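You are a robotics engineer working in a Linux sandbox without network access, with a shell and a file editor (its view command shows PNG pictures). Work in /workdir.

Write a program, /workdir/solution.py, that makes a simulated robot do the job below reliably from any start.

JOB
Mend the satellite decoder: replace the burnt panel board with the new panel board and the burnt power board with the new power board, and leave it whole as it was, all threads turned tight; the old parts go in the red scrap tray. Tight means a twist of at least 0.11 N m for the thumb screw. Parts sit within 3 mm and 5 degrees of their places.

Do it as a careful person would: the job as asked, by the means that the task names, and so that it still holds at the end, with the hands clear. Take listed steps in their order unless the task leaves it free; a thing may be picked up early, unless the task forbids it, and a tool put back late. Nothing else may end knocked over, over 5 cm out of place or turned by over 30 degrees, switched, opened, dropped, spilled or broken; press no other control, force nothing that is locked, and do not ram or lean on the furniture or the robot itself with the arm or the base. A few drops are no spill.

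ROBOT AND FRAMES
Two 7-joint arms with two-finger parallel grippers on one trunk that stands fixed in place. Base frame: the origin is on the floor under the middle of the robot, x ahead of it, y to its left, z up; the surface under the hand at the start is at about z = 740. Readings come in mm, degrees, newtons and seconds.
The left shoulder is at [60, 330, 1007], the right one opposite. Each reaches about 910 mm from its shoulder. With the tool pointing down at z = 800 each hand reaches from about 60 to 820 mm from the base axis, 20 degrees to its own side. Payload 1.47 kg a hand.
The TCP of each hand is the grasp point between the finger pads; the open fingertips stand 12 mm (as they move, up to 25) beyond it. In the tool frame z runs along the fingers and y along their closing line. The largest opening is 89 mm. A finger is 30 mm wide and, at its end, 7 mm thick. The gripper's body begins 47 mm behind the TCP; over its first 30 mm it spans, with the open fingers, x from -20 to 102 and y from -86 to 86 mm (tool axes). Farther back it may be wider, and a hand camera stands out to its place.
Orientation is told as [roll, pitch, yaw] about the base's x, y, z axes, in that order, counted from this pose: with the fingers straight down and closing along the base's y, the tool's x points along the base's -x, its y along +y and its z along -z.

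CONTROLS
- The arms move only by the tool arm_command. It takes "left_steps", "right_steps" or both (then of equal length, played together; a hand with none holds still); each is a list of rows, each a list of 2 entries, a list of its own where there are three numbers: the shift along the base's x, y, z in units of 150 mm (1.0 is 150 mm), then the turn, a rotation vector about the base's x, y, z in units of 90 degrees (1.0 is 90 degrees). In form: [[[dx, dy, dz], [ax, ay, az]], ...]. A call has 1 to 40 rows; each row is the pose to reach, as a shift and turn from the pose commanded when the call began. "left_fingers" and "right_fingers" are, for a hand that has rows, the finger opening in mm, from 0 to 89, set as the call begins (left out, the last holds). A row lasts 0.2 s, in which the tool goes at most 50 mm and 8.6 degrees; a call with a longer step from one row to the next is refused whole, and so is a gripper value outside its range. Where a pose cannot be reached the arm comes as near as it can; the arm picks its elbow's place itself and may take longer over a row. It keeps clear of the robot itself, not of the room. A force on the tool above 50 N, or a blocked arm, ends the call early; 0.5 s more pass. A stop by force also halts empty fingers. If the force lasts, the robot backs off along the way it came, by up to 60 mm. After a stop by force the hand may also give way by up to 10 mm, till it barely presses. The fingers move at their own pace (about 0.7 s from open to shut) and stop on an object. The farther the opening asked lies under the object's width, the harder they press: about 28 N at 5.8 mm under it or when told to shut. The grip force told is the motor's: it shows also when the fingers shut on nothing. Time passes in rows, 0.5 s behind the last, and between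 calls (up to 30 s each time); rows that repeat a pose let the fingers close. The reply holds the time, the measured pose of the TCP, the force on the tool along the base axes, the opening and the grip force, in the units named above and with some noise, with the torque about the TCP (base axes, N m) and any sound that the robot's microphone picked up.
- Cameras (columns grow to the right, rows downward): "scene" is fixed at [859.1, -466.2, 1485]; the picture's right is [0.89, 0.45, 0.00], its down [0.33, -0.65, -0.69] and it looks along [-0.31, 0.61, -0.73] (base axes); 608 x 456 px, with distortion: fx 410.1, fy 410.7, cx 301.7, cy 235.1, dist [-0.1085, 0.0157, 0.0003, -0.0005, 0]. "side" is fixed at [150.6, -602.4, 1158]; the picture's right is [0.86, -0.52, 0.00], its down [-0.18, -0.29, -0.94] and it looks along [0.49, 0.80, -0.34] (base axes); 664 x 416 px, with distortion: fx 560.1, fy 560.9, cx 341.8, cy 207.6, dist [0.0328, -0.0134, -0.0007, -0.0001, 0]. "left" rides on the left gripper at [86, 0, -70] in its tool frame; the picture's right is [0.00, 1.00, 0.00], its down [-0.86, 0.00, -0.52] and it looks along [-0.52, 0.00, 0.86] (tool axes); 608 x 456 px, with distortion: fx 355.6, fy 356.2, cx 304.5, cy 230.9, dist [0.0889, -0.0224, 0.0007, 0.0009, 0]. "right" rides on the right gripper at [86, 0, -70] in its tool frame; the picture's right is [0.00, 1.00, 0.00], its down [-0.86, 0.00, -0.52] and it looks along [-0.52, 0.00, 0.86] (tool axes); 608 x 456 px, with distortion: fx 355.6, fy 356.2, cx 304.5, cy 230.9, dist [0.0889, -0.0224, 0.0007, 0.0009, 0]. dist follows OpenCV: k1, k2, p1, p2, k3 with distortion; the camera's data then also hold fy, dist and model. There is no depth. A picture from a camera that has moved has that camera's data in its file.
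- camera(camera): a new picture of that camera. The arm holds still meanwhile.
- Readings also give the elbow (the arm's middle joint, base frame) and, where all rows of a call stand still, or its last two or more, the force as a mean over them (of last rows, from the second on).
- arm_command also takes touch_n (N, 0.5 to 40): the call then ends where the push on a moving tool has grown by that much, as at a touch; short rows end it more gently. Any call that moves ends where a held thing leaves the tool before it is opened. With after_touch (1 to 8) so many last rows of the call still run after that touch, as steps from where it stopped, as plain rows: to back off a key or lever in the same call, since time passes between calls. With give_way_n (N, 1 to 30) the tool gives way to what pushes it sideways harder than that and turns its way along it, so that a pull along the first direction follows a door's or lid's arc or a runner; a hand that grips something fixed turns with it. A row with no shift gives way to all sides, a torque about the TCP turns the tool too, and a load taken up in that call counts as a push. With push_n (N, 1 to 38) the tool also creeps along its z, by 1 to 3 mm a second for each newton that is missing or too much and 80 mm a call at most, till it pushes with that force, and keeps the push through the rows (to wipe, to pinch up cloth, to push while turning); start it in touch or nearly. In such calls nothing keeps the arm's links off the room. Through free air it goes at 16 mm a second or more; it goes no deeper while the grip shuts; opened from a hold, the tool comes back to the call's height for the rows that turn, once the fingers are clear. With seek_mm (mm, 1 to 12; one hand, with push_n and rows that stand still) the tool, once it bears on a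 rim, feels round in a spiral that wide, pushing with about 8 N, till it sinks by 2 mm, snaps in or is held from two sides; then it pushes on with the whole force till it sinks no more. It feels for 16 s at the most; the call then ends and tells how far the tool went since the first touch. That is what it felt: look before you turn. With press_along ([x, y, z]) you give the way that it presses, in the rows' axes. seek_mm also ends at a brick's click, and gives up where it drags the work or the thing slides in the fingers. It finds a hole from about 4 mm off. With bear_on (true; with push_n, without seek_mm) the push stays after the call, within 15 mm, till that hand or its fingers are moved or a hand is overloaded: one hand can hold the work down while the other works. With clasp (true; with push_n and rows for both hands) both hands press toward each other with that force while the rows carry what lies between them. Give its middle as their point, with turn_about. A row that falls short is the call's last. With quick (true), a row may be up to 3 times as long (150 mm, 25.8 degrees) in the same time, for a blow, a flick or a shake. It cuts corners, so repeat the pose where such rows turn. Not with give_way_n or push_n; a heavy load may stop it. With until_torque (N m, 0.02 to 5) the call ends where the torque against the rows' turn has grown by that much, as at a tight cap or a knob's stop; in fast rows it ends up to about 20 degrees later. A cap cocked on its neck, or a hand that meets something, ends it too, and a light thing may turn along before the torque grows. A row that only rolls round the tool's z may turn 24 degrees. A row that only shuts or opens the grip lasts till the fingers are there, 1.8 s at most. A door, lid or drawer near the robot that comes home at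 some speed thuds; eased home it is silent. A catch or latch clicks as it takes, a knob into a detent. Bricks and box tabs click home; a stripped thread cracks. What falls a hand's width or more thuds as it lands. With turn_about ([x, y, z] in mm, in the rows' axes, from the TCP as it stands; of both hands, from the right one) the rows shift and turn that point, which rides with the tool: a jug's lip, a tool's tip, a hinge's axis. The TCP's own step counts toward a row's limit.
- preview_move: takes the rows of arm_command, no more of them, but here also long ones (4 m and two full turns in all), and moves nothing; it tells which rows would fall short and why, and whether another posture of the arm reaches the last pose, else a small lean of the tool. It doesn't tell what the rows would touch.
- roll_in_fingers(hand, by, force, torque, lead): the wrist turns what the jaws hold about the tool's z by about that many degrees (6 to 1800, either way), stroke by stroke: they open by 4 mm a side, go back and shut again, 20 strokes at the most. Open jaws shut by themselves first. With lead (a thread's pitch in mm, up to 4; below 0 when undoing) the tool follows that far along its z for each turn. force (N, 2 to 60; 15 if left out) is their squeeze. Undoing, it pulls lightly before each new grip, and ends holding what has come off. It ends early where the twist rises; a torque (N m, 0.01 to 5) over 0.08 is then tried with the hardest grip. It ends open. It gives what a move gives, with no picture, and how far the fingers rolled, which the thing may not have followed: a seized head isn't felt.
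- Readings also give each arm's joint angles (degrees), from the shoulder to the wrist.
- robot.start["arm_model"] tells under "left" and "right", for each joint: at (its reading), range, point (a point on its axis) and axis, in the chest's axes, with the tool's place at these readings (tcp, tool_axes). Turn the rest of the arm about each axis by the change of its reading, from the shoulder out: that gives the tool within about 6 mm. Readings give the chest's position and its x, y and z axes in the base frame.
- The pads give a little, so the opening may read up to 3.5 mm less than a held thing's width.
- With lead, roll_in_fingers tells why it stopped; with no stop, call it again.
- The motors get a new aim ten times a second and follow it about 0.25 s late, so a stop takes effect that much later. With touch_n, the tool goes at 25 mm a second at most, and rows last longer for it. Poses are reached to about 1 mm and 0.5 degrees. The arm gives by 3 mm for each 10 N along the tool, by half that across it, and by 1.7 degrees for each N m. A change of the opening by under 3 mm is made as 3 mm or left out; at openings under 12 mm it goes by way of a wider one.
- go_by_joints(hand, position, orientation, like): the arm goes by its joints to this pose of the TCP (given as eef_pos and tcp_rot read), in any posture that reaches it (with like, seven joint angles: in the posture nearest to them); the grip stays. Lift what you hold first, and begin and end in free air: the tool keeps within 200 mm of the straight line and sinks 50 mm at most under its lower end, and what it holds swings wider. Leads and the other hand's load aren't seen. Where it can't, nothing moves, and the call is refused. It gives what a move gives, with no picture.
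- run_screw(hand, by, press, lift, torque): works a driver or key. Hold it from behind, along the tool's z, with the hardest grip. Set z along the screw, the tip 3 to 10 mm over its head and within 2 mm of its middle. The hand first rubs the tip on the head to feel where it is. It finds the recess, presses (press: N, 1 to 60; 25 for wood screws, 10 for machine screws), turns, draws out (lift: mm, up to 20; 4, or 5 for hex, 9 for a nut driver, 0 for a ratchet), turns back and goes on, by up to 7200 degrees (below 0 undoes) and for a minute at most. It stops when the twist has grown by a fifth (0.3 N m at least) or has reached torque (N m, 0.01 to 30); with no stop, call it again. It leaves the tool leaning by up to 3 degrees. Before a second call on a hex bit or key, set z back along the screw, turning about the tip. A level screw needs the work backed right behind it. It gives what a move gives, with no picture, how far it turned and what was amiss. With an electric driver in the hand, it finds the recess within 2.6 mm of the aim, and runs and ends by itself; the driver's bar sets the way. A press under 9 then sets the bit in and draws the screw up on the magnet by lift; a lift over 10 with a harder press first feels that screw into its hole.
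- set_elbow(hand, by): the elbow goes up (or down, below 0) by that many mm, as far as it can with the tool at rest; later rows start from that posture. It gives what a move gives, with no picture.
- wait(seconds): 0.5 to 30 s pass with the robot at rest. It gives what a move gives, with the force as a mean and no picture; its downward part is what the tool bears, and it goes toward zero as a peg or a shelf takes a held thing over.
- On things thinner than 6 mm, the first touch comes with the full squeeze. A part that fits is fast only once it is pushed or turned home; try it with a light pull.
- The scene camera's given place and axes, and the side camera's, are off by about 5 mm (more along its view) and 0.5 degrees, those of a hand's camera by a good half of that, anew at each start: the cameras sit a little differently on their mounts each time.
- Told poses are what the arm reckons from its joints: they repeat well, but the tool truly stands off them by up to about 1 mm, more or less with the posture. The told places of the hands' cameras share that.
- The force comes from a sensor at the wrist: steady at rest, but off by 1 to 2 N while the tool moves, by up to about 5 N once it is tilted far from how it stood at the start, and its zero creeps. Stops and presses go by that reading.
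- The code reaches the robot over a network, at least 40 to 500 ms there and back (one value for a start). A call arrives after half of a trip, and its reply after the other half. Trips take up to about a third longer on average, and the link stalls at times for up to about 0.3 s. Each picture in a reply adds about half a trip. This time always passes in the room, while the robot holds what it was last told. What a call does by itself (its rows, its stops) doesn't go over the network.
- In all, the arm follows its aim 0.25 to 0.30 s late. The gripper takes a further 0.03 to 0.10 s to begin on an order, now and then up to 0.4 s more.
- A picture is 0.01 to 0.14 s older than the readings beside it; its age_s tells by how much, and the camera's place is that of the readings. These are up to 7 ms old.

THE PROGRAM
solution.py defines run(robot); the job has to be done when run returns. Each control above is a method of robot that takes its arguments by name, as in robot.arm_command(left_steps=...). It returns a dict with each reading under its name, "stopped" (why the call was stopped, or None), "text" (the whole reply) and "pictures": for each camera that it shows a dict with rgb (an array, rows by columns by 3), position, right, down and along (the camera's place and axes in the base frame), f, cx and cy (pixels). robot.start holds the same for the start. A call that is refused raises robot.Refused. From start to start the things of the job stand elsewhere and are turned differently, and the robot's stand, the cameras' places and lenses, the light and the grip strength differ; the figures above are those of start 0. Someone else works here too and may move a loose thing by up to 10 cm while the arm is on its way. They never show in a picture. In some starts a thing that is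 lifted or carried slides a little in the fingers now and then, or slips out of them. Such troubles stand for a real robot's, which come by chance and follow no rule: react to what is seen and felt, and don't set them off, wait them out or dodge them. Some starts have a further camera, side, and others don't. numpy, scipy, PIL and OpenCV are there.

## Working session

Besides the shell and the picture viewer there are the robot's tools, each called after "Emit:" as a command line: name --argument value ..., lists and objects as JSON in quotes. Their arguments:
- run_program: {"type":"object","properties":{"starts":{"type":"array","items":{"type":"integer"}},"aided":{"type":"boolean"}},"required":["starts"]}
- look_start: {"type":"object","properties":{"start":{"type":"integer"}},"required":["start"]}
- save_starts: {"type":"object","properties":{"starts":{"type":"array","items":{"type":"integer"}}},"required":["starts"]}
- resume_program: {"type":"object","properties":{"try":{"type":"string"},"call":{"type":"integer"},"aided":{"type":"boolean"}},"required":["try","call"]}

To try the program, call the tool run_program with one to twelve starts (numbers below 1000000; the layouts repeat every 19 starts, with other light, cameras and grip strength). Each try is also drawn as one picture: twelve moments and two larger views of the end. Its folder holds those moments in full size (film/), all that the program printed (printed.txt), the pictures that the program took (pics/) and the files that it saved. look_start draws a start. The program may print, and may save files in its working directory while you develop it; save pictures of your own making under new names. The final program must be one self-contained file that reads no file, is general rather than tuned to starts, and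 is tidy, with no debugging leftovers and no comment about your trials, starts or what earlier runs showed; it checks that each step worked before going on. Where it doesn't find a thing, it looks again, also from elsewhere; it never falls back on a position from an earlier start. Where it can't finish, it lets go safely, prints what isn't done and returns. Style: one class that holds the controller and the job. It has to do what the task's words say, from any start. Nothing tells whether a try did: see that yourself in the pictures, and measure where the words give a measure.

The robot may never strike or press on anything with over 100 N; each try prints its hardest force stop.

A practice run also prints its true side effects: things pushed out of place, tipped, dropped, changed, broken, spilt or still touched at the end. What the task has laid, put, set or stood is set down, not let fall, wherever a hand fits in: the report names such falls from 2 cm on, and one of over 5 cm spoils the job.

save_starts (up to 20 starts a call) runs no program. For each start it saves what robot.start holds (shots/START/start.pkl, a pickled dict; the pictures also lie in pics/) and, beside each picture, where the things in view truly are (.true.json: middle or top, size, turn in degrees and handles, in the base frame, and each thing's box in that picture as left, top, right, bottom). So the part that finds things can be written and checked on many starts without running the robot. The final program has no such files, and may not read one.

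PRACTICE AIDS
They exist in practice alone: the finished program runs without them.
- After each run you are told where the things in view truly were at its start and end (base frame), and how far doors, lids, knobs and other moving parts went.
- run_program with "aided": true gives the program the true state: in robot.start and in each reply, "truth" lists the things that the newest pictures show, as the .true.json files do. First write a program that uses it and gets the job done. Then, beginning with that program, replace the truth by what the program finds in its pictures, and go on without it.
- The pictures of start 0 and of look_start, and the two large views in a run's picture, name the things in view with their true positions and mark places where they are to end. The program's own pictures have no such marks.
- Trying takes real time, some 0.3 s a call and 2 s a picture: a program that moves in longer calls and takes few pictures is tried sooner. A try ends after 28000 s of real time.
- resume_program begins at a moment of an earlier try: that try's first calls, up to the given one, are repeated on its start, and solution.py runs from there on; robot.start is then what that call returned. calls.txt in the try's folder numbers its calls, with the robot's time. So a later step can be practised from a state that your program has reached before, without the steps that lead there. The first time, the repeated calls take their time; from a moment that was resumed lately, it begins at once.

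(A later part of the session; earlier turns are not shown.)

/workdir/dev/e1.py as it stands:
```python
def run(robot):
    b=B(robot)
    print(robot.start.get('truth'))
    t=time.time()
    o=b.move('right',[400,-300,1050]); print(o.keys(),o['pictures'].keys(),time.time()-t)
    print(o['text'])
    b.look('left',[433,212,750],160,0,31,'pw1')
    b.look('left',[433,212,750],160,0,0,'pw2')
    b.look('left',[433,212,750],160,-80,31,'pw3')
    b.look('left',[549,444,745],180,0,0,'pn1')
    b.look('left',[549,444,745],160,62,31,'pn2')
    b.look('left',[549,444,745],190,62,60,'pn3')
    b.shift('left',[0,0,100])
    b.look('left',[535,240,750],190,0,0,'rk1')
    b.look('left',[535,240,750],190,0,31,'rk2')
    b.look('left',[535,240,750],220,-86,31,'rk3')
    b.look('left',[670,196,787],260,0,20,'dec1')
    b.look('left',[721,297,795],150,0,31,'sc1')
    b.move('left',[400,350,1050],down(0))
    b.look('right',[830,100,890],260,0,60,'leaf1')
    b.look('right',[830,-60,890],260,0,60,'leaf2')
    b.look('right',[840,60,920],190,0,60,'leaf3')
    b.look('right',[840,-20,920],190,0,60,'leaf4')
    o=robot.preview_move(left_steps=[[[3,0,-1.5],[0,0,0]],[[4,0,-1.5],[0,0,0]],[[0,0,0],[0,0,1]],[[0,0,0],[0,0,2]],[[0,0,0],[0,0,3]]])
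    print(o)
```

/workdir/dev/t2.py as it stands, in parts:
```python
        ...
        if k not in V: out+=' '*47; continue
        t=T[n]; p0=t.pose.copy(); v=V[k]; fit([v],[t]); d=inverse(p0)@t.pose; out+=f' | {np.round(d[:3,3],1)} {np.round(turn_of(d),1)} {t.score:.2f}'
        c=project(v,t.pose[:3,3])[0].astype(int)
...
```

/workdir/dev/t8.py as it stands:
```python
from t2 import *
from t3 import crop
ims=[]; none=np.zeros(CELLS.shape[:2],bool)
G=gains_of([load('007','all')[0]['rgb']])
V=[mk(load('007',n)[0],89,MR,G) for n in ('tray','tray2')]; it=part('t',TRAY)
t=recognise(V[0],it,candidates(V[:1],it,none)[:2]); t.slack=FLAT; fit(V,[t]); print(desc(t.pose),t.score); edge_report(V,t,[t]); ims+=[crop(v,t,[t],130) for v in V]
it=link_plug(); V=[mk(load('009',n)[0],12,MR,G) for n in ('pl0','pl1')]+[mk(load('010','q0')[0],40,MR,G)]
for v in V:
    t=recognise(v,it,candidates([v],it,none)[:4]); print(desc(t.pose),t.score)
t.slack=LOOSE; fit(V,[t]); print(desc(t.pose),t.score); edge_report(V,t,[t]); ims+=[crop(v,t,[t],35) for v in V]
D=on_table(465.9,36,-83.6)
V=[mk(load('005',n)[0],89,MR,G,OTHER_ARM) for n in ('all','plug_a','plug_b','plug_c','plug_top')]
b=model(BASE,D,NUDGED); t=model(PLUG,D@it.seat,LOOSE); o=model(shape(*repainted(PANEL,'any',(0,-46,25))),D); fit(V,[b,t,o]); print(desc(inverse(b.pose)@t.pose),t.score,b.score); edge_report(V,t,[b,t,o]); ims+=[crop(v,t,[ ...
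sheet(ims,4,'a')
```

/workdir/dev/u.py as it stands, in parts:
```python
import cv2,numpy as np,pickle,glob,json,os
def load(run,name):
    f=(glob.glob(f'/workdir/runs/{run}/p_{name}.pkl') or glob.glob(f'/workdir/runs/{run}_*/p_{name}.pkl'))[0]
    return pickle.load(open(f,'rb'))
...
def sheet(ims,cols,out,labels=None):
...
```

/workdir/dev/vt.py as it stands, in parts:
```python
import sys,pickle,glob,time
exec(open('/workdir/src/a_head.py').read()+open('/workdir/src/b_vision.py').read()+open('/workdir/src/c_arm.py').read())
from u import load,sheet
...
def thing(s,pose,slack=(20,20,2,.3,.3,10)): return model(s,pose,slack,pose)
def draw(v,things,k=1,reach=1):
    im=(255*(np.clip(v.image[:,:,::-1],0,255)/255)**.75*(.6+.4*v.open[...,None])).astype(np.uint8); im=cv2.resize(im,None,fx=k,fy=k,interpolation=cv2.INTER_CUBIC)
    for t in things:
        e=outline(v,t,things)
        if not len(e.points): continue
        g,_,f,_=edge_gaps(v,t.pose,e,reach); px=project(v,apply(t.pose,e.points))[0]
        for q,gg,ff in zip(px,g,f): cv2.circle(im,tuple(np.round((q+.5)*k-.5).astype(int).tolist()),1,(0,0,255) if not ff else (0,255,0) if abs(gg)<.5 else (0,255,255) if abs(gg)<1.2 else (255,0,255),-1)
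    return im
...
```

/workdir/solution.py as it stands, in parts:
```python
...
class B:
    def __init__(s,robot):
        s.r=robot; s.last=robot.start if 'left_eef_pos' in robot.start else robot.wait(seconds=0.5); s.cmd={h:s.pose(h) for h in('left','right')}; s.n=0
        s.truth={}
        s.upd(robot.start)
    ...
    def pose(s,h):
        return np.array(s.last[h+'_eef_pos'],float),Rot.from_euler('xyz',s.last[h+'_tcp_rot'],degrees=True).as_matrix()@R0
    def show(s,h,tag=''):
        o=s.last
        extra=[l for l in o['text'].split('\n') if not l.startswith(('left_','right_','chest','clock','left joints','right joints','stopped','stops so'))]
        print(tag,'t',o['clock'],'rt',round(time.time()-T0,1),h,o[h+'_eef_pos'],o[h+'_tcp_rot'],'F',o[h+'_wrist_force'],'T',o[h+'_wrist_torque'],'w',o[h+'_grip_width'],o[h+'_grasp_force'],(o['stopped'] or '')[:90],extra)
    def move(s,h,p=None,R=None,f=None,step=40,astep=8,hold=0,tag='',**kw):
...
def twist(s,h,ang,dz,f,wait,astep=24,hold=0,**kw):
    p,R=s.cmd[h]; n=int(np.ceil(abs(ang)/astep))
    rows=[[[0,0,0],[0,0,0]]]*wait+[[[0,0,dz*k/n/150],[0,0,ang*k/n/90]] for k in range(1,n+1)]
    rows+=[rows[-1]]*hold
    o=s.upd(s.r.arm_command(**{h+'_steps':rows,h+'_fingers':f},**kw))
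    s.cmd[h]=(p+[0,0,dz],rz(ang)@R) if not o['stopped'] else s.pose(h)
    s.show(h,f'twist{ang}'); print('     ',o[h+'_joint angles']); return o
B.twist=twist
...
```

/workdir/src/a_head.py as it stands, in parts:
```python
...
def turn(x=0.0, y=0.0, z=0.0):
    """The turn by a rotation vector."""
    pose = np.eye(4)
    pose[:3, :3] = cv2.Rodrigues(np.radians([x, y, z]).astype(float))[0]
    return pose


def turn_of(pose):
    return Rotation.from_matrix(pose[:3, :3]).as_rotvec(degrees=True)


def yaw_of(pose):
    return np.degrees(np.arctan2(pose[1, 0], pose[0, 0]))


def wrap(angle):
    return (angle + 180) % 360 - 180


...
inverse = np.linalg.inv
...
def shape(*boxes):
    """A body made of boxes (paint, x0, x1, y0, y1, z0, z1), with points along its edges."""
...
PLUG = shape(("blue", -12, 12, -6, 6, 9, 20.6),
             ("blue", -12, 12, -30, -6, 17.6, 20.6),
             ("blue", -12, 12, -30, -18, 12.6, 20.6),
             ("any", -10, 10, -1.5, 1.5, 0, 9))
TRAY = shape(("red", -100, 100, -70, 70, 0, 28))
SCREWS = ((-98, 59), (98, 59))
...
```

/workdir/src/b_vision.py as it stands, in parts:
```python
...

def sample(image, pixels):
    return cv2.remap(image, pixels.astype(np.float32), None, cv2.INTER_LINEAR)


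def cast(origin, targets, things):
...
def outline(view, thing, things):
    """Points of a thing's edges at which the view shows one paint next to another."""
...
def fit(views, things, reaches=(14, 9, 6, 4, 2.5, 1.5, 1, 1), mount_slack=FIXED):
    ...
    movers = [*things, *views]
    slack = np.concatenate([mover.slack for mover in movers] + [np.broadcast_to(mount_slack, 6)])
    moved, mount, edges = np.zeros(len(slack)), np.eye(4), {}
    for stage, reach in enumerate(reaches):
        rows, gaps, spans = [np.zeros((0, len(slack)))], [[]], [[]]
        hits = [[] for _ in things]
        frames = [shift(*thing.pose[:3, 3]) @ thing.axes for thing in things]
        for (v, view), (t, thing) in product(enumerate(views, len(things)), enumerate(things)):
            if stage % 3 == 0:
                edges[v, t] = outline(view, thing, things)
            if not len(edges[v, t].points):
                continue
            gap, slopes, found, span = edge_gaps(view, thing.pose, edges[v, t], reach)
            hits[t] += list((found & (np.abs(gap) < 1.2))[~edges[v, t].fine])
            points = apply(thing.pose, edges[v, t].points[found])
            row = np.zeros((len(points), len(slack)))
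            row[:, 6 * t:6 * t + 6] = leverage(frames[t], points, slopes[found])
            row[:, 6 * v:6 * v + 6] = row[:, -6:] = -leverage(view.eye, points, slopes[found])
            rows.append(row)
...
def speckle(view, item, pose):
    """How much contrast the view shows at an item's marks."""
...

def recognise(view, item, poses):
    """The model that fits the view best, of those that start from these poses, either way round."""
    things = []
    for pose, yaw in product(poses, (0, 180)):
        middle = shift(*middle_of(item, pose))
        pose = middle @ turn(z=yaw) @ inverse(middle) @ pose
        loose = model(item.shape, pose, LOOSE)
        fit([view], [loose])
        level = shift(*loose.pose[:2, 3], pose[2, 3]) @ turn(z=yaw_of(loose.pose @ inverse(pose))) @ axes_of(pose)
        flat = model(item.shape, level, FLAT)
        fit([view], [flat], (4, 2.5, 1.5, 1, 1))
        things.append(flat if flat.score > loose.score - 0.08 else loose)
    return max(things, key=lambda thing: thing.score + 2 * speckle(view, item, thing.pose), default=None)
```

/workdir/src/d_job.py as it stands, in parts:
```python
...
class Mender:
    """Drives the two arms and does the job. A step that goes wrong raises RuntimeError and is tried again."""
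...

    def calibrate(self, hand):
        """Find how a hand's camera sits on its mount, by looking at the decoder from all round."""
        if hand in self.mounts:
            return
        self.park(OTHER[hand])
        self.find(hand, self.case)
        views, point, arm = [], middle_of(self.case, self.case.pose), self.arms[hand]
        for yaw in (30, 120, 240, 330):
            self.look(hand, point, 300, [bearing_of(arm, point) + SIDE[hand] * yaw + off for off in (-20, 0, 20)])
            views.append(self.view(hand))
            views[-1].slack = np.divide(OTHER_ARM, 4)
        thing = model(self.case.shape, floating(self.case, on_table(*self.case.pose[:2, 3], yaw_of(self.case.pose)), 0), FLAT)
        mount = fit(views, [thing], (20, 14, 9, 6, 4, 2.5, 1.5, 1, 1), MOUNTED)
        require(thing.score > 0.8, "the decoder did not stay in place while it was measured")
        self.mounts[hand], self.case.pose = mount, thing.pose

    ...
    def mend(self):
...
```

View /workdir/v/a.png

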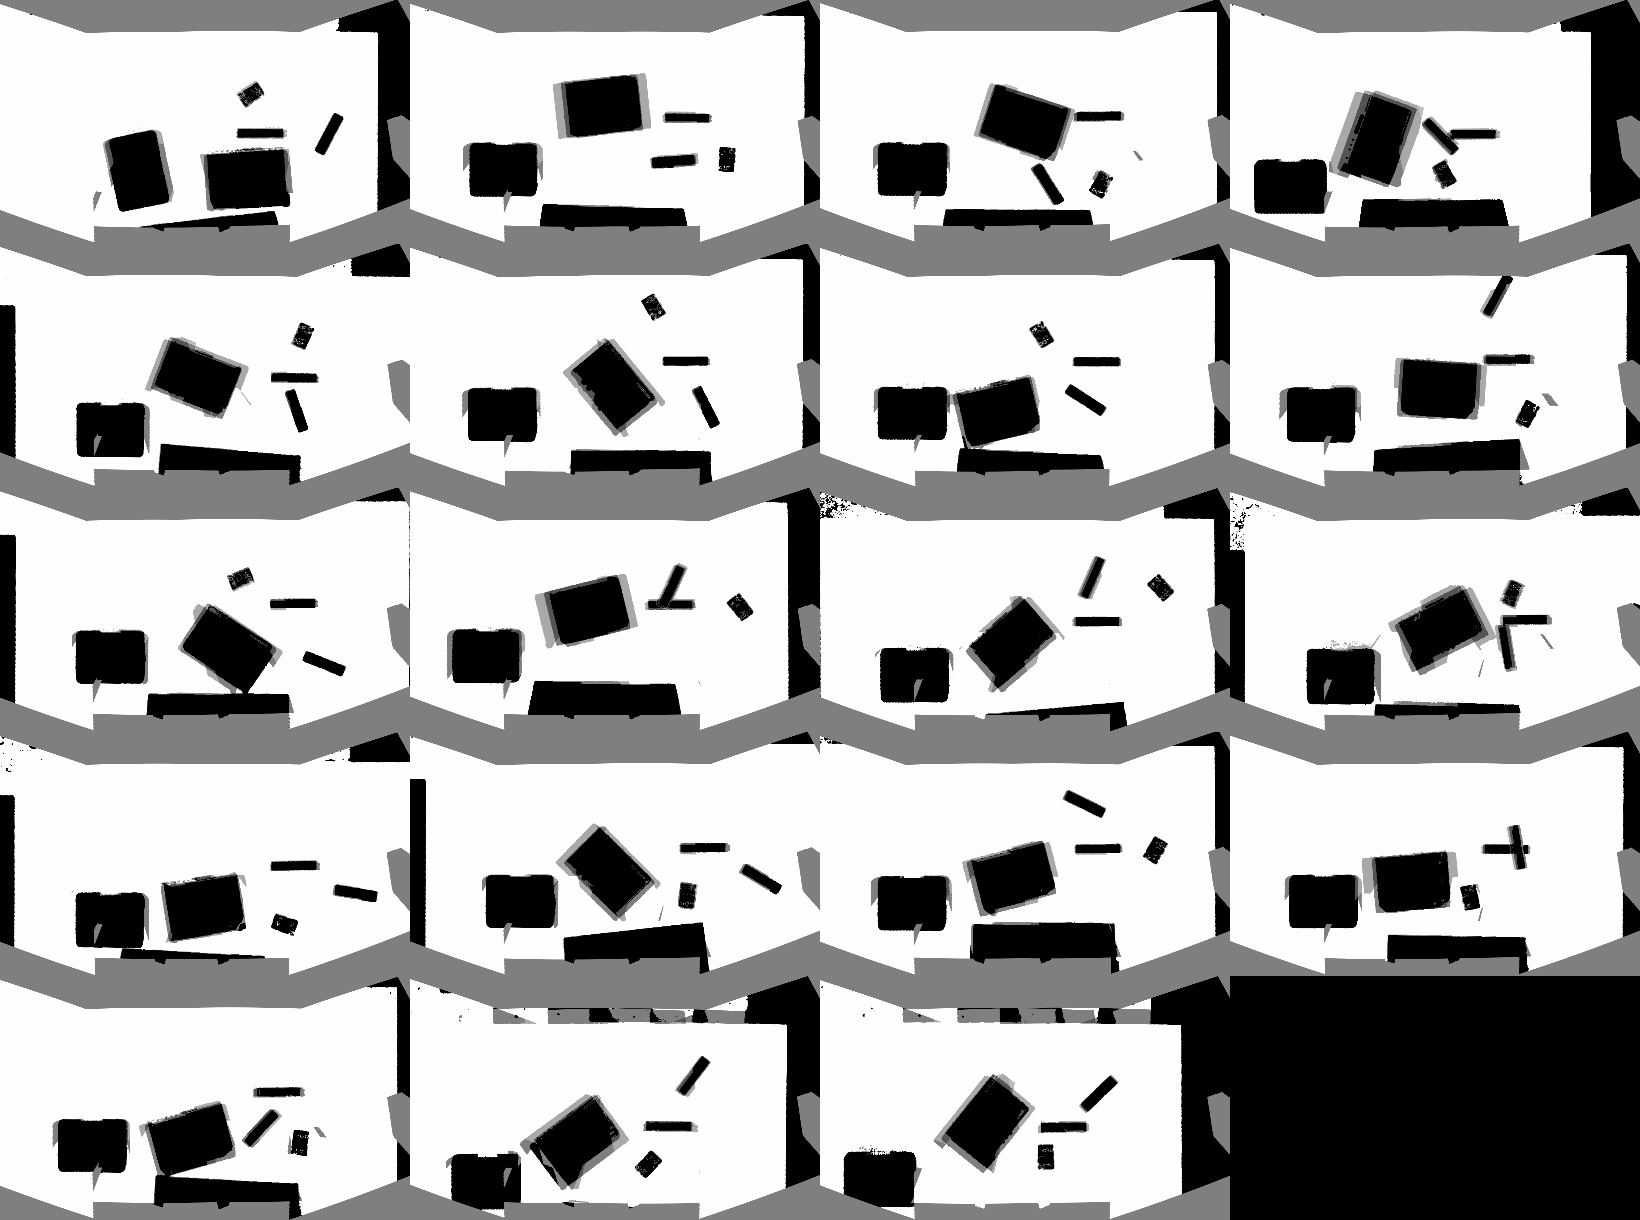

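```bash
cd /workdir && python - <<'E'
s=open('/workdir/src/b_vision.py').read()
s=s.replace('''            if stage % 3 == 0:
                edges[v, t] = outline(view, thing, things)
            if not len(edges[v, t].points):''','''            if stage % 3 == 0 and len(thing.shape.points):
                edges[v, t] = outline(view, thing, things)
            if (v, t) not in edges or not len(edges[v, t].points):''')
open('/workdir/src/b_vision.py','w').write(s)
E
cd dev; python t8.py | tail -14 && cp ../v/a.png ../v/b.png
```

```text
(12.0, -30.0, '*') [-0.04  0.01  0.  ] 2:-0.05
('*', -30.0, 12.6) [ 0.   -0.13 -0.01] 2:-0.12
[ 39.91 -21.39  22.28] yaw -0.23 tilt [-1.25  0.01] 0.925 0.8727106227106227
('*', 6.0, 20.6) [ 0.   -0.08 -0.03] 0:+0.11 1:-0.03 3:-0.31 4:-0.10
(12.0, '*', 20.6) [ 0.43  0.   -0.62] 0:+0.01 1:-0.29 2:+1.01 4:+0.11
('*', -30.0, 20.6) [0.   0.01 0.04] 1:-0.08 2:-0.04 3:+0.09 4:+0.01
(-12.0, '*', 17.6) [-0.35  0.    0.87] 0:-0.41 1:+0.57
('*', -6.0, 9.0) [0.   0.16 0.  ] 3:+0.17
(-12.0, 6.0, '*') [ 0.   -0.03  0.  ] 1:+0.03
(-12.0, -30.0, '*') [0.03 0.16 0.  ] 1:+0.16
(12.0, 6.0, '*') [-0. -0.  0.] 3:-0.01
(-12.0, '*', 20.6) [-0.14  0.   -0.54] 2:-0.12 3:+0.52 4:-0.04
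(12.0, '*', 17.6) [-0.24  0.    0.05] 3:-0.18
(12.0, -30.0, '*') [-0.01  0.06  0.  ] 3:-0.06Traceback (most recent call last):
  File "/workdir/dev/t8.py", line 13, in <module>
    b=model(BASE,D,NUDGED); t=model(PLUG,D@it.seat,LOOSE); o=model(shape(*repainted(PANEL,'any',(0,-46,25))),D); fit(V,[b,t,o]); print(desc(inverse(b.pose)@t.pose),t.score,b.score); edge_report(V,t,[b,t,o]); ims+=[crop(v,t,[b,t,o],35) for v in V[1:4]]
                                                                                                                                                                                                                      ~~~~^^^^^^^^^^^^^^^^
  File "/workdir/dev/t3.py", line 6, in crop
    im=np.pad(draw(v,things,k),((600,600),(600,600),(0,0))); return cv2.resize(im[600+(c[1]-r)*k:600+(c[1]+r)*k,600+(c[0]-r)*k:600+(c[0]+r)*k],(460,460))
              ~~~~^^^^^^^^^^^^
  File "/workdir/dev/vt.py", line 17, in draw
    e=outline(v,t,things)
  File "<string>", line 320, in outline
  File "<string>", line 295, in sample
cv2.error: OpenCV(4.12.0) /io/opencv/modules/imgproc/src/imgwarp.cpp:1703: error: (-215:Assertion failed) !_map1.empty() in function 'remap'
```

View /workdir/v/b.png

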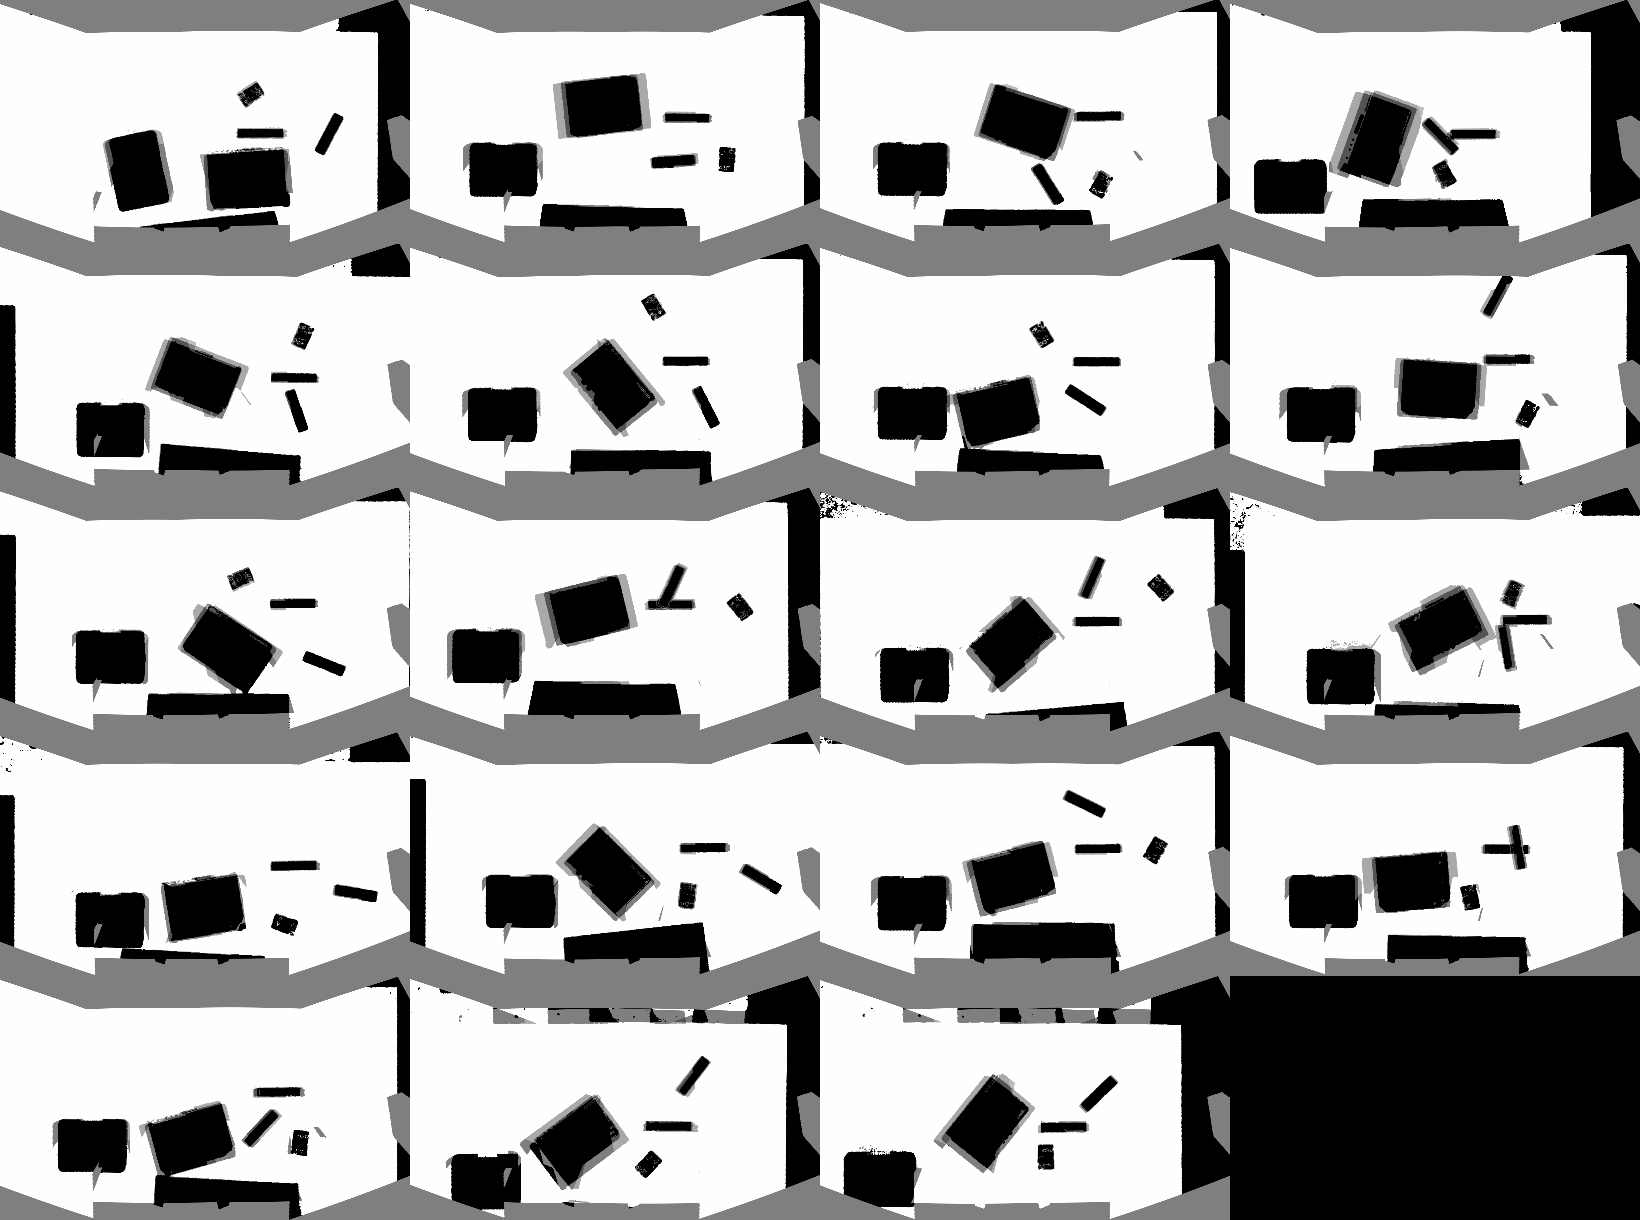

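```bash
cd /workdir && python - <<'E'
s=open('/workdir/src/b_vision.py').read()
s=s.replace('''            if stage % 3 == 0 and len(thing.shape.points):
                edges[v, t] = outline(view, thing, things)
            if (v, t) not in edges or not len(edges[v, t].points):''','''            if stage % 3 == 0:
                edges[v, t] = outline(view, thing, things)
            if not len(edges[v, t].points):''')
s=s.replace('''def sample(image, pixels):
''','''def sample(image, pixels):
    if not pixels.size:
        return np.zeros(pixels.shape[:2])
''')
open('/workdir/src/b_vision.py','w').write(s)
s=open('/workdir/dev/u.py').read()
s=s.replace("def load(","if os.path.exists('/workdir/v/a.png'): os.remove('/workdir/v/a.png')\ndef load(",1)
open('/workdir/dev/u.py','w').write(s)
E
cd dev; python t8.py | tail -1
```

```text
(12.0, -30.0, '*') [-0.01  0.06  0.  ] 3:-0.06
```

View /workdir/v/a.png

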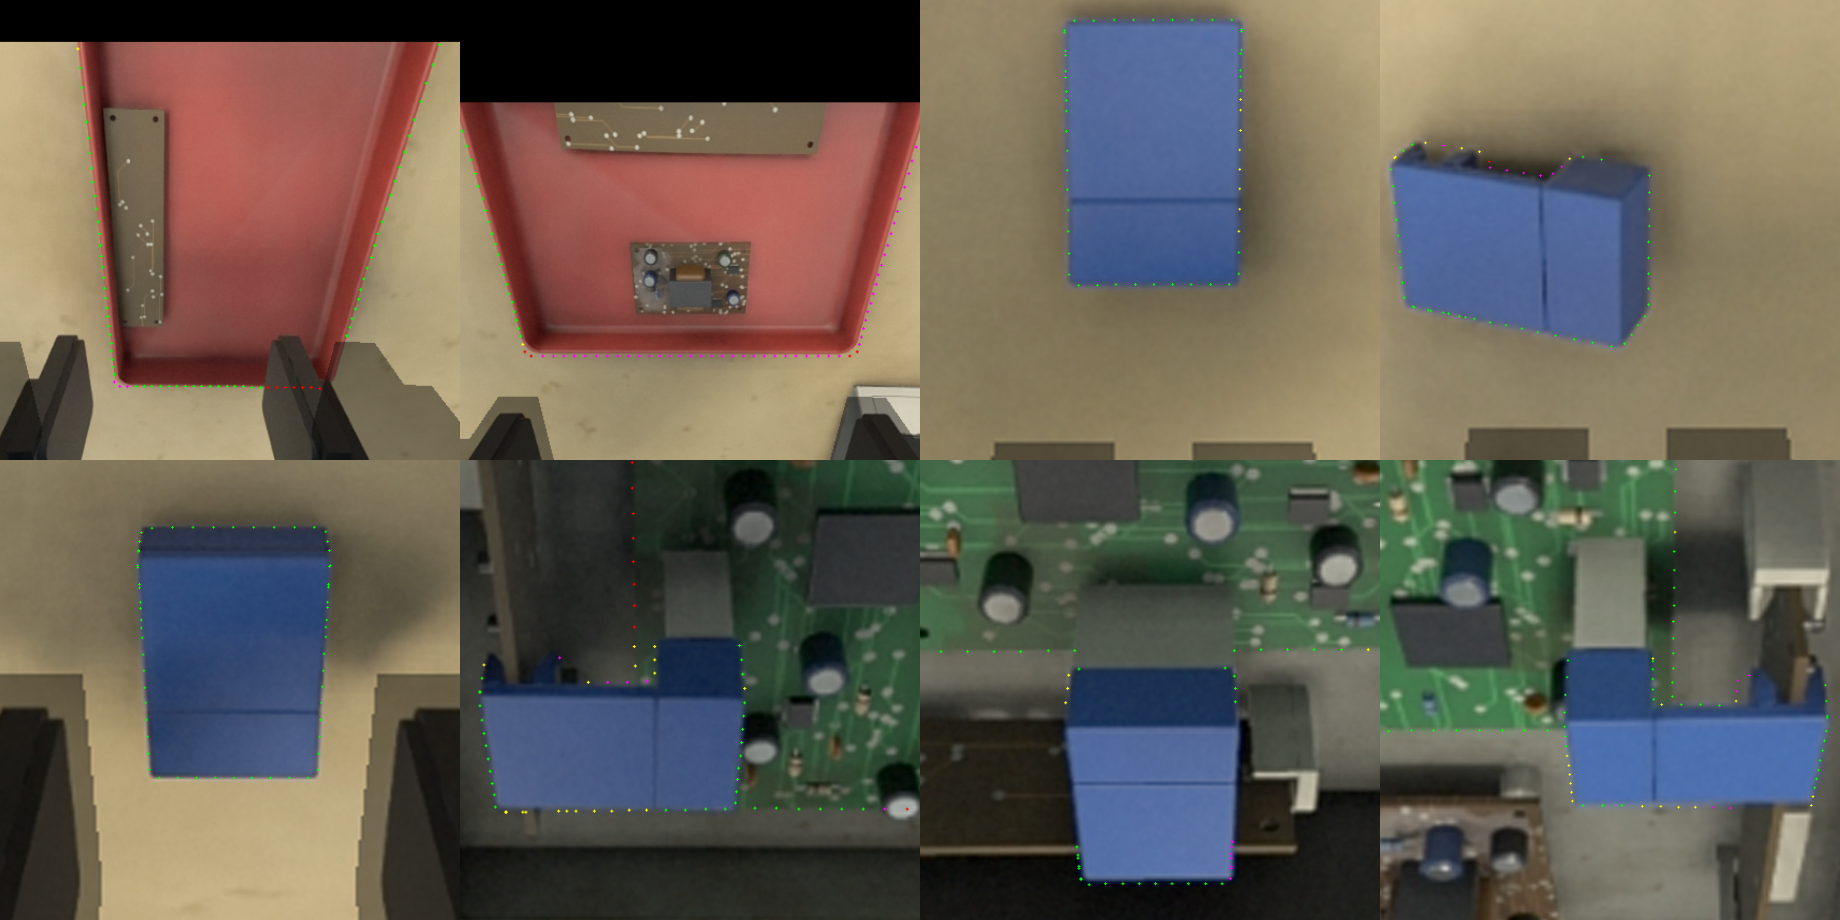

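```bash
cd /workdir && python - <<'E'
s=open('/workdir/src/a_head.py').read()
s=s.replace('''             ("blue", -12, 12, -30, -6, 17.6, 20.6),
             ("blue", -12, 12, -30, -18, 12.6, 20.6),''','''             ("blue", -12, 12, -30, -6, 18.6, 20.6),
             ("blue", -12, 12, -30, -19.5, 13, 20.6),''')
s=s.replace('''TRAY = shape(("red", -100, 100, -70, 70, 0, 28))''','''TRAY = shape(("red", -99.6, 99.6, -69.6, 69.6, 0, 27.8))
TRAY_FLOOR = shape(("red", -88, 88, -58, 58, 0, 4))''')
open('/workdir/src/a_head.py','w').write(s)
E
cat > dev/wrap.py <<'E'


# ======================= development wrapper =======================
import pickle, sys, base64, zlib, traceback
np.set_printoptions(precision=1, suppress=True, linewidth=200)
LOG = open("log.txt", "w")
def log(*a): print(*a, file=LOG, flush=True)
def desc(P): return f"{P[:3,3]} yaw {yaw_of(P):.1f} tilt {turn_of(turn(z=-yaw_of(P))@P)[:2]}"
def stack():
    f = sys._getframe(2); n = []
    while f and f.f_code.co_name != 'attempt':
        if f.f_code.co_name not in ('command', 'follow'): n.append(f.f_code.co_name)
        f = f.f_back
    return '>'.join(n[::-1][-3:])
class Spy:
    def __init__(s, r): s.r = r; s.start = r.start; s.Refused = r.Refused; s.n = FIRST; s.truth = {}
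    def __getattr__(s, name):
        def call(**a):
            try: o = getattr(s.r, name)(**a)
            except s.Refused as e: s.n += 1; log(s.n, stack(), 'REFUSED', e); raise
            s.n += 1
            if name == 'camera': log(s.n, 'pic', a['camera'])
            else:
                h = a.get('hand') or ('left' if 'left_steps' in a else 'right')
                extra = [l for l in o['text'].split('\n') if not l.startswith(('left_', 'right_', 'chest', 'clock', 'left joints', 'right joints', 'stopped', 'stops so'))]
                st = (o['stopped'] or '').replace('the force on the tool changed by as much as was asked', 'TOUCH')
                log(s.n, f"t{o['clock']:.0f}", stack(), h[0], *o[h+'_eef_pos'], '|', *np.round(o[h+'_tcp_rot']).astype(int), 'F', *o[h+'_wrist_force'], 'Tz', o[h+'_wrist_torque'][2], 'w', o[h+'_grip_width'], round(o[h+'_grasp_force']), 'q', round(o[h+'_joint angles'][2]), round(o[h+'_joint angles'][6]), 'TOUCH' if 'TOUCH' in st else st[:200], *extra)
            t = o.get('truth') or []
            seen = {}
            for x in (t['things'] if isinstance(t, dict) else t):
                if x.get('centre'): seen.setdefault(x['name'], []).append((*x['centre'], x.get('yaw'), x.get('tilt')))
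            for k, v in seen.items():
                if not set(v) <= s.truth.get(k, set()): log('      T', k, v); s.truth[k] = set(v)
            return o
        return call
def keep(kind, views, things):
    vs = [SimpleNamespace(**{**vars(v), 'image': np.clip(v.image, 0, 255).astype(np.uint8), 'open': v.open > .5}) for v in views]
    open(f'f_{SPY.n:03d}.pkl', 'wb').write(zlib.compress(pickle.dumps((kind, vs, things)), 1))
_fit, _recognise = fit, recognise
def fit(views, things, *a):
    before = [t.pose.copy() for t in things]; eyes = [v.eye.copy() for v in views]
    m = _fit(views, things, *a); who = sys._getframe(1).f_code.co_name
    if who != 'recognise':
        for t, b in zip(things, before):
            t.before = b
            if len(t.shape.points): d = inverse(b) @ t.pose; log('   fit', who, f'{t.score:.2f}', desc(t.pose), 'moved', d[:3, 3], turn_of(d))
        for v, e in zip(views, eyes): v.before = e
        if who == 'calibrate': log('   mount', m[:3, 3], turn_of(m) * 10)
        if who == 'measure': log('   rel', desc(inverse(things[1].pose) @ things[0].pose))
        keep(who, views, things)
    return m
def recognise(view, item, poses, *a):
    t = _recognise(view, item, poses, *a)
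    log('   recognise', item.name, len(poses), t and (f'{t.score:.2f} {speckle(view, item, t.pose):.2f} ' + desc(t.pose)))
    keep(item.name, [view], [t] if t else []); return t
class Stop(Exception): pass
class Dev(Mender):
    first = troubles = 0
    def steps(s): return super().steps()[s.first:LAST]
    def attempt(s, name, *a):
        names = [x[0] for x in Mender.steps(s)]
        if name in names[:-1]:
            st = {k: v for k, v in vars(s).items() if k != 'robot'}; st['first'] = names.index(name); st['troubles'] = 0
            open(f'state_{SPY.n}.pkl', 'wb').write(zlib.compress(pickle.dumps(st), 1))
        log('=====', name, SPY.n)
        def action(*b):
            try: a[0](*b)
            except Exception as e: log('!!!!!', SPY.n, repr(e)); raise
        ok = super().attempt(name, action, *a[1:])
        s.troubles += not ok
        if s.troubles > TROUBLES: raise Stop
        return ok
def run(robot):
    global SPY
    SPY = Spy(robot)
    if STATE:
        m = Dev.__new__(Dev); vars(m).update(pickle.loads(zlib.decompress(base64.b64decode(STATE)))); m.robot = SPY
        fresh = Mender.__new__(Mender); arm_of_ = globals()['arm_of']; globals()['arm_of'] = lambda *a: None; Mender.__init__(fresh, SPY)
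        for k, v in vars(fresh).items(): vars(m).setdefault(k, v)
        for old, new in zip(m.parts, fresh.parts):
            for k, v in vars(new).items():
                if k not in vars(old) or k not in ('pose', 'view', 'inside', 'grip', 'in_hand') and not (k == 'shape' and old is m.case): setattr(old, k, v)
    else: m = Dev(SPY)
    try: m.mend()
    except Stop: print('stopped')
    except Exception: print(traceback.format_exc()[-700:])
    print('clock', m.reading['clock'], 'calls', SPY.n)
E
cat > build.py <<'E'
"""build.py final | dev [troubles=N] [last=K] [resume=RUN:CALL]"""
import sys,glob,base64,pickle,zlib
src=''.join(open(f).read() for f in sorted(glob.glob('/workdir/src/*.py')))
if sys.argv[1]=='dev':
    o=dict(a.split('=') for a in sys.argv[2:]); st=None; first=0
    if 'resume' in o:
        r,first=o['resume'].split(':'); s=pickle.loads(zlib.decompress(open(f'/workdir/runs/{r}/state_{first}.pkl','rb').read()))
        for p in s['parts']: p.view=None
        s['reading']={k:v for k,v in s['reading'].items() if k not in('pictures','truth')}
        st=base64.b64encode(zlib.compress(pickle.dumps(s))).decode()
    src+=f"\nTROUBLES, LAST, FIRST = {o.get('troubles',99)}, {o.get('last')}, {first}\nSTATE = {st!r}\n"+open('/workdir/dev/wrap.py').read()
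    if 'extra' in o: src+=open(o['extra']).read()
compile(src,'solution.py','exec'); open('/workdir/solution.py','w').write(src)
E
cat > dev/show.py <<'E'
from vt import *
import zlib
def getf(run,n):
    kind,V,T=pickle.loads(zlib.decompress(open(f'/workdir/runs/{run}/f_{int(n):03d}.pkl','rb').read()))
    for v in V: v.image=v.image.astype(np.float32); v.open=v.open.astype(np.float32)
    return kind,V,T
if __name__=='__main__':
    ims=[];L=[]
    for a in sys.argv[1:]:
        if 'start' in a: run=a; continue
        kind,V,T=getf(run,a)
        for v in V: ims.append(draw(v,T)); L.append(f'{run} {a} {kind} '+' '.join(f'{t.score:.2f}' for t in T))
    sheet(ims,3 if len(ims)!=4 and len(ims)>2 else 2,'a',L)
E
python build.py dev troubles=0 last=4; head -5 runs/014_start0/calls.txt
```

```text
1 2.0 s go_by_joints
2 2.2 s camera
3 4.5 s go_by_joints
4 4.6 s camera
5 6.2 s go_by_joints
```

Emit:
run_program --starts '[0,3,5,18]' --aided true

```text
start 0: the program ran to its end; ended at 26 s after 19 calls; force stops 0; side effects: none; picture: runs/016_start0/film.png
truly, at the start (base frame, mm): decoder base middle [670.0, 196.0, 763.0], turned -86.0 degrees; new power board middle [433.0, 212.0, 752.0], turned 124.0 degrees; new panel board middle [549.0, 444.0, 744.0], turned 152.0 degrees; vented cover middle [670.0, 196.0, 774.0], turned -86.0 degrees; thumb screw middle [721.0, 297.0, 789.0], turned -86.0 degrees; thumb screw middle [733.0, 101.0, 789.0], turned -86.0 degrees; red scrap tray top [653.0, -124.0, 744.0], turned -168.0 degrees; scrap tray middle [653.0, -124.0, 754.0], turned -168.0 degrees
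truly, at the end (base frame, mm): decoder base middle [670.0, 196.0, 763.0], turned -86.0 degrees; new power board middle [433.0, 212.0, 752.0], turned 124.0 degrees; new panel board middle [549.0, 444.0, 744.0], turned 152.0 degrees; vented cover middle [670.0, 196.0, 774.0], turned -86.0 degrees; thumb screw middle [721.0, 297.0, 789.0], turned -86.0 degrees; thumb screw middle [733.0, 101.0, 789.0], turned -86.0 degrees; red scrap tray top [653.0, -124.0, 744.0], turned -168.0 degrees; decoder leaflet middle [901.0, 85.0, 873.0], turned -83.0 degrees; scrap tray middle [653.0, -124.0, 754.0], turned -168.0 degrees
Trying to bring the decoder within reach of both hands: the decoder did not stay in place while it was measured
stopped
clock 26.2 calls 19

start 3: the program ran to its end; ended at 69 s after 41 calls; force stops 0; side effects: none; picture: runs/016_start3/film.png
truly, at the start (base frame, mm): decoder base middle [556.0, -96.0, 763.0], turned -20.0 degrees; new power board middle [669.0, 104.0, 752.0], turned -152.0 degrees; new panel board middle [554.0, 94.0, 744.0], turned -135.0 degrees; vented cover middle [557.0, -96.0, 774.0], turned -20.0 degrees; thumb screw middle [484.0, -9.0, 789.0], turned -20.0 degrees; thumb screw middle [668.0, -75.0, 789.0], turned -20.0 degrees; red scrap tray top [700.0, -360.0, 744.0], turned -90.0 degrees; scrap tray middle [700.0, -360.0, 754.0], turned -90.0 degrees; decoder leaflet middle [842.0, 68.0, 873.0], turned -89.0 degrees
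truly, at the end (base frame, mm): decoder base middle [398.0, -20.0, 763.0], turned -90.0 degrees; new power board middle [669.0, 104.0, 752.0], turned -152.0 degrees; new panel board middle [554.0, 94.0, 744.0], turned -135.0 degrees; vented cover middle [398.0, -20.0, 774.0], turned -90.0 degrees; thumb screw middle [455.0, 78.0, 789.0], turned -90.0 degrees; thumb screw middle [455.0, -118.0, 789.0], turned -90.0 degrees; red scrap tray top [700.0, -360.0, 744.0], turned -90.0 degrees
The decoder is mended.
clock 68.7 calls 41

start 5: the program ran to its end; ended at 62 s after 41 calls; force stops 0; side effects: none; picture: runs/016_start5/film.png
truly, at the start (base frame, mm): decoder base middle [567.0, 70.0, 763.0], turned -141.0 degrees; new power board middle [337.0, 192.0, 752.0], turned -149.0 degrees; new panel board middle [636.0, 350.0, 744.0], turned 27.0 degrees; vented cover middle [568.0, 70.0, 774.0], turned -141.0 degrees; thumb screw middle [680.0, 88.0, 789.0], turned -141.0 degrees; thumb screw middle [528.0, -36.0, 789.0], turned -141.0 degrees; red scrap tray top [650.0, -260.0, 744.0], turned -90.0 degrees
truly, at the end (base frame, mm): decoder base middle [452.0, -19.0, 763.0], turned -90.0 degrees; new power board middle [337.0, 192.0, 752.0], turned -149.0 degrees; new panel board middle [636.0, 350.0, 744.0], turned 27.0 degrees; vented cover middle [452.0, -19.0, 774.0], turned -90.0 degrees; thumb screw middle [509.0, 80.0, 789.0], turned -90.0 degrees; thumb screw middle [510.0, -116.0, 789.0], turned -90.0 degrees; red scrap tray top [650.0, -260.0, 744.0], turned -90.0 degrees; scrap tray middle [650.0, -260.0, 754.0], turned -90.0 degrees; control board middle [390.0, -645.0, 756.0], turned -90.0 degrees
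The decoder is mended.
clock 62.1 calls 41

start 18: the program ran to its end; ended at 63 s after 41 calls; force stops 0; side effects: none; picture: runs/016_start18/film.png
truly, at the start (base frame, mm): decoder base middle [581.0, -36.0, 763.0], turned -39.0 degrees; new power board middle [688.0, 138.0, 752.0], turned -179.0 degrees; new panel board middle [500.0, 295.0, 744.0], turned 134.0 degrees; vented cover middle [581.0, -36.0, 774.0], turned -39.0 degrees; thumb screw middle [541.0, 70.0, 789.0], turned -39.0 degrees; thumb screw middle [693.0, -53.0, 789.0], turned -39.0 degrees; red scrap tray top [750.0, -360.0, 744.0], turned -90.0 degrees
truly, at the end (base frame, mm): decoder base middle [452.0, -21.0, 763.0], turned -90.0 degrees; new power board middle [688.0, 138.0, 752.0], turned -179.0 degrees; new panel board middle [500.0, 295.0, 744.0], turned 134.0 degrees; vented cover middle [452.0, -21.0, 774.0], turned -90.0 degrees; thumb screw middle [510.0, 77.0, 789.0], turned -90.0 degrees; thumb screw middle [509.0, -119.0, 789.0], turned -90.0 degrees; red scrap tray top [750.0, -360.0, 744.0], turned -90.0 degrees
The decoder is mended.
clock 62.9 calls 41
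```

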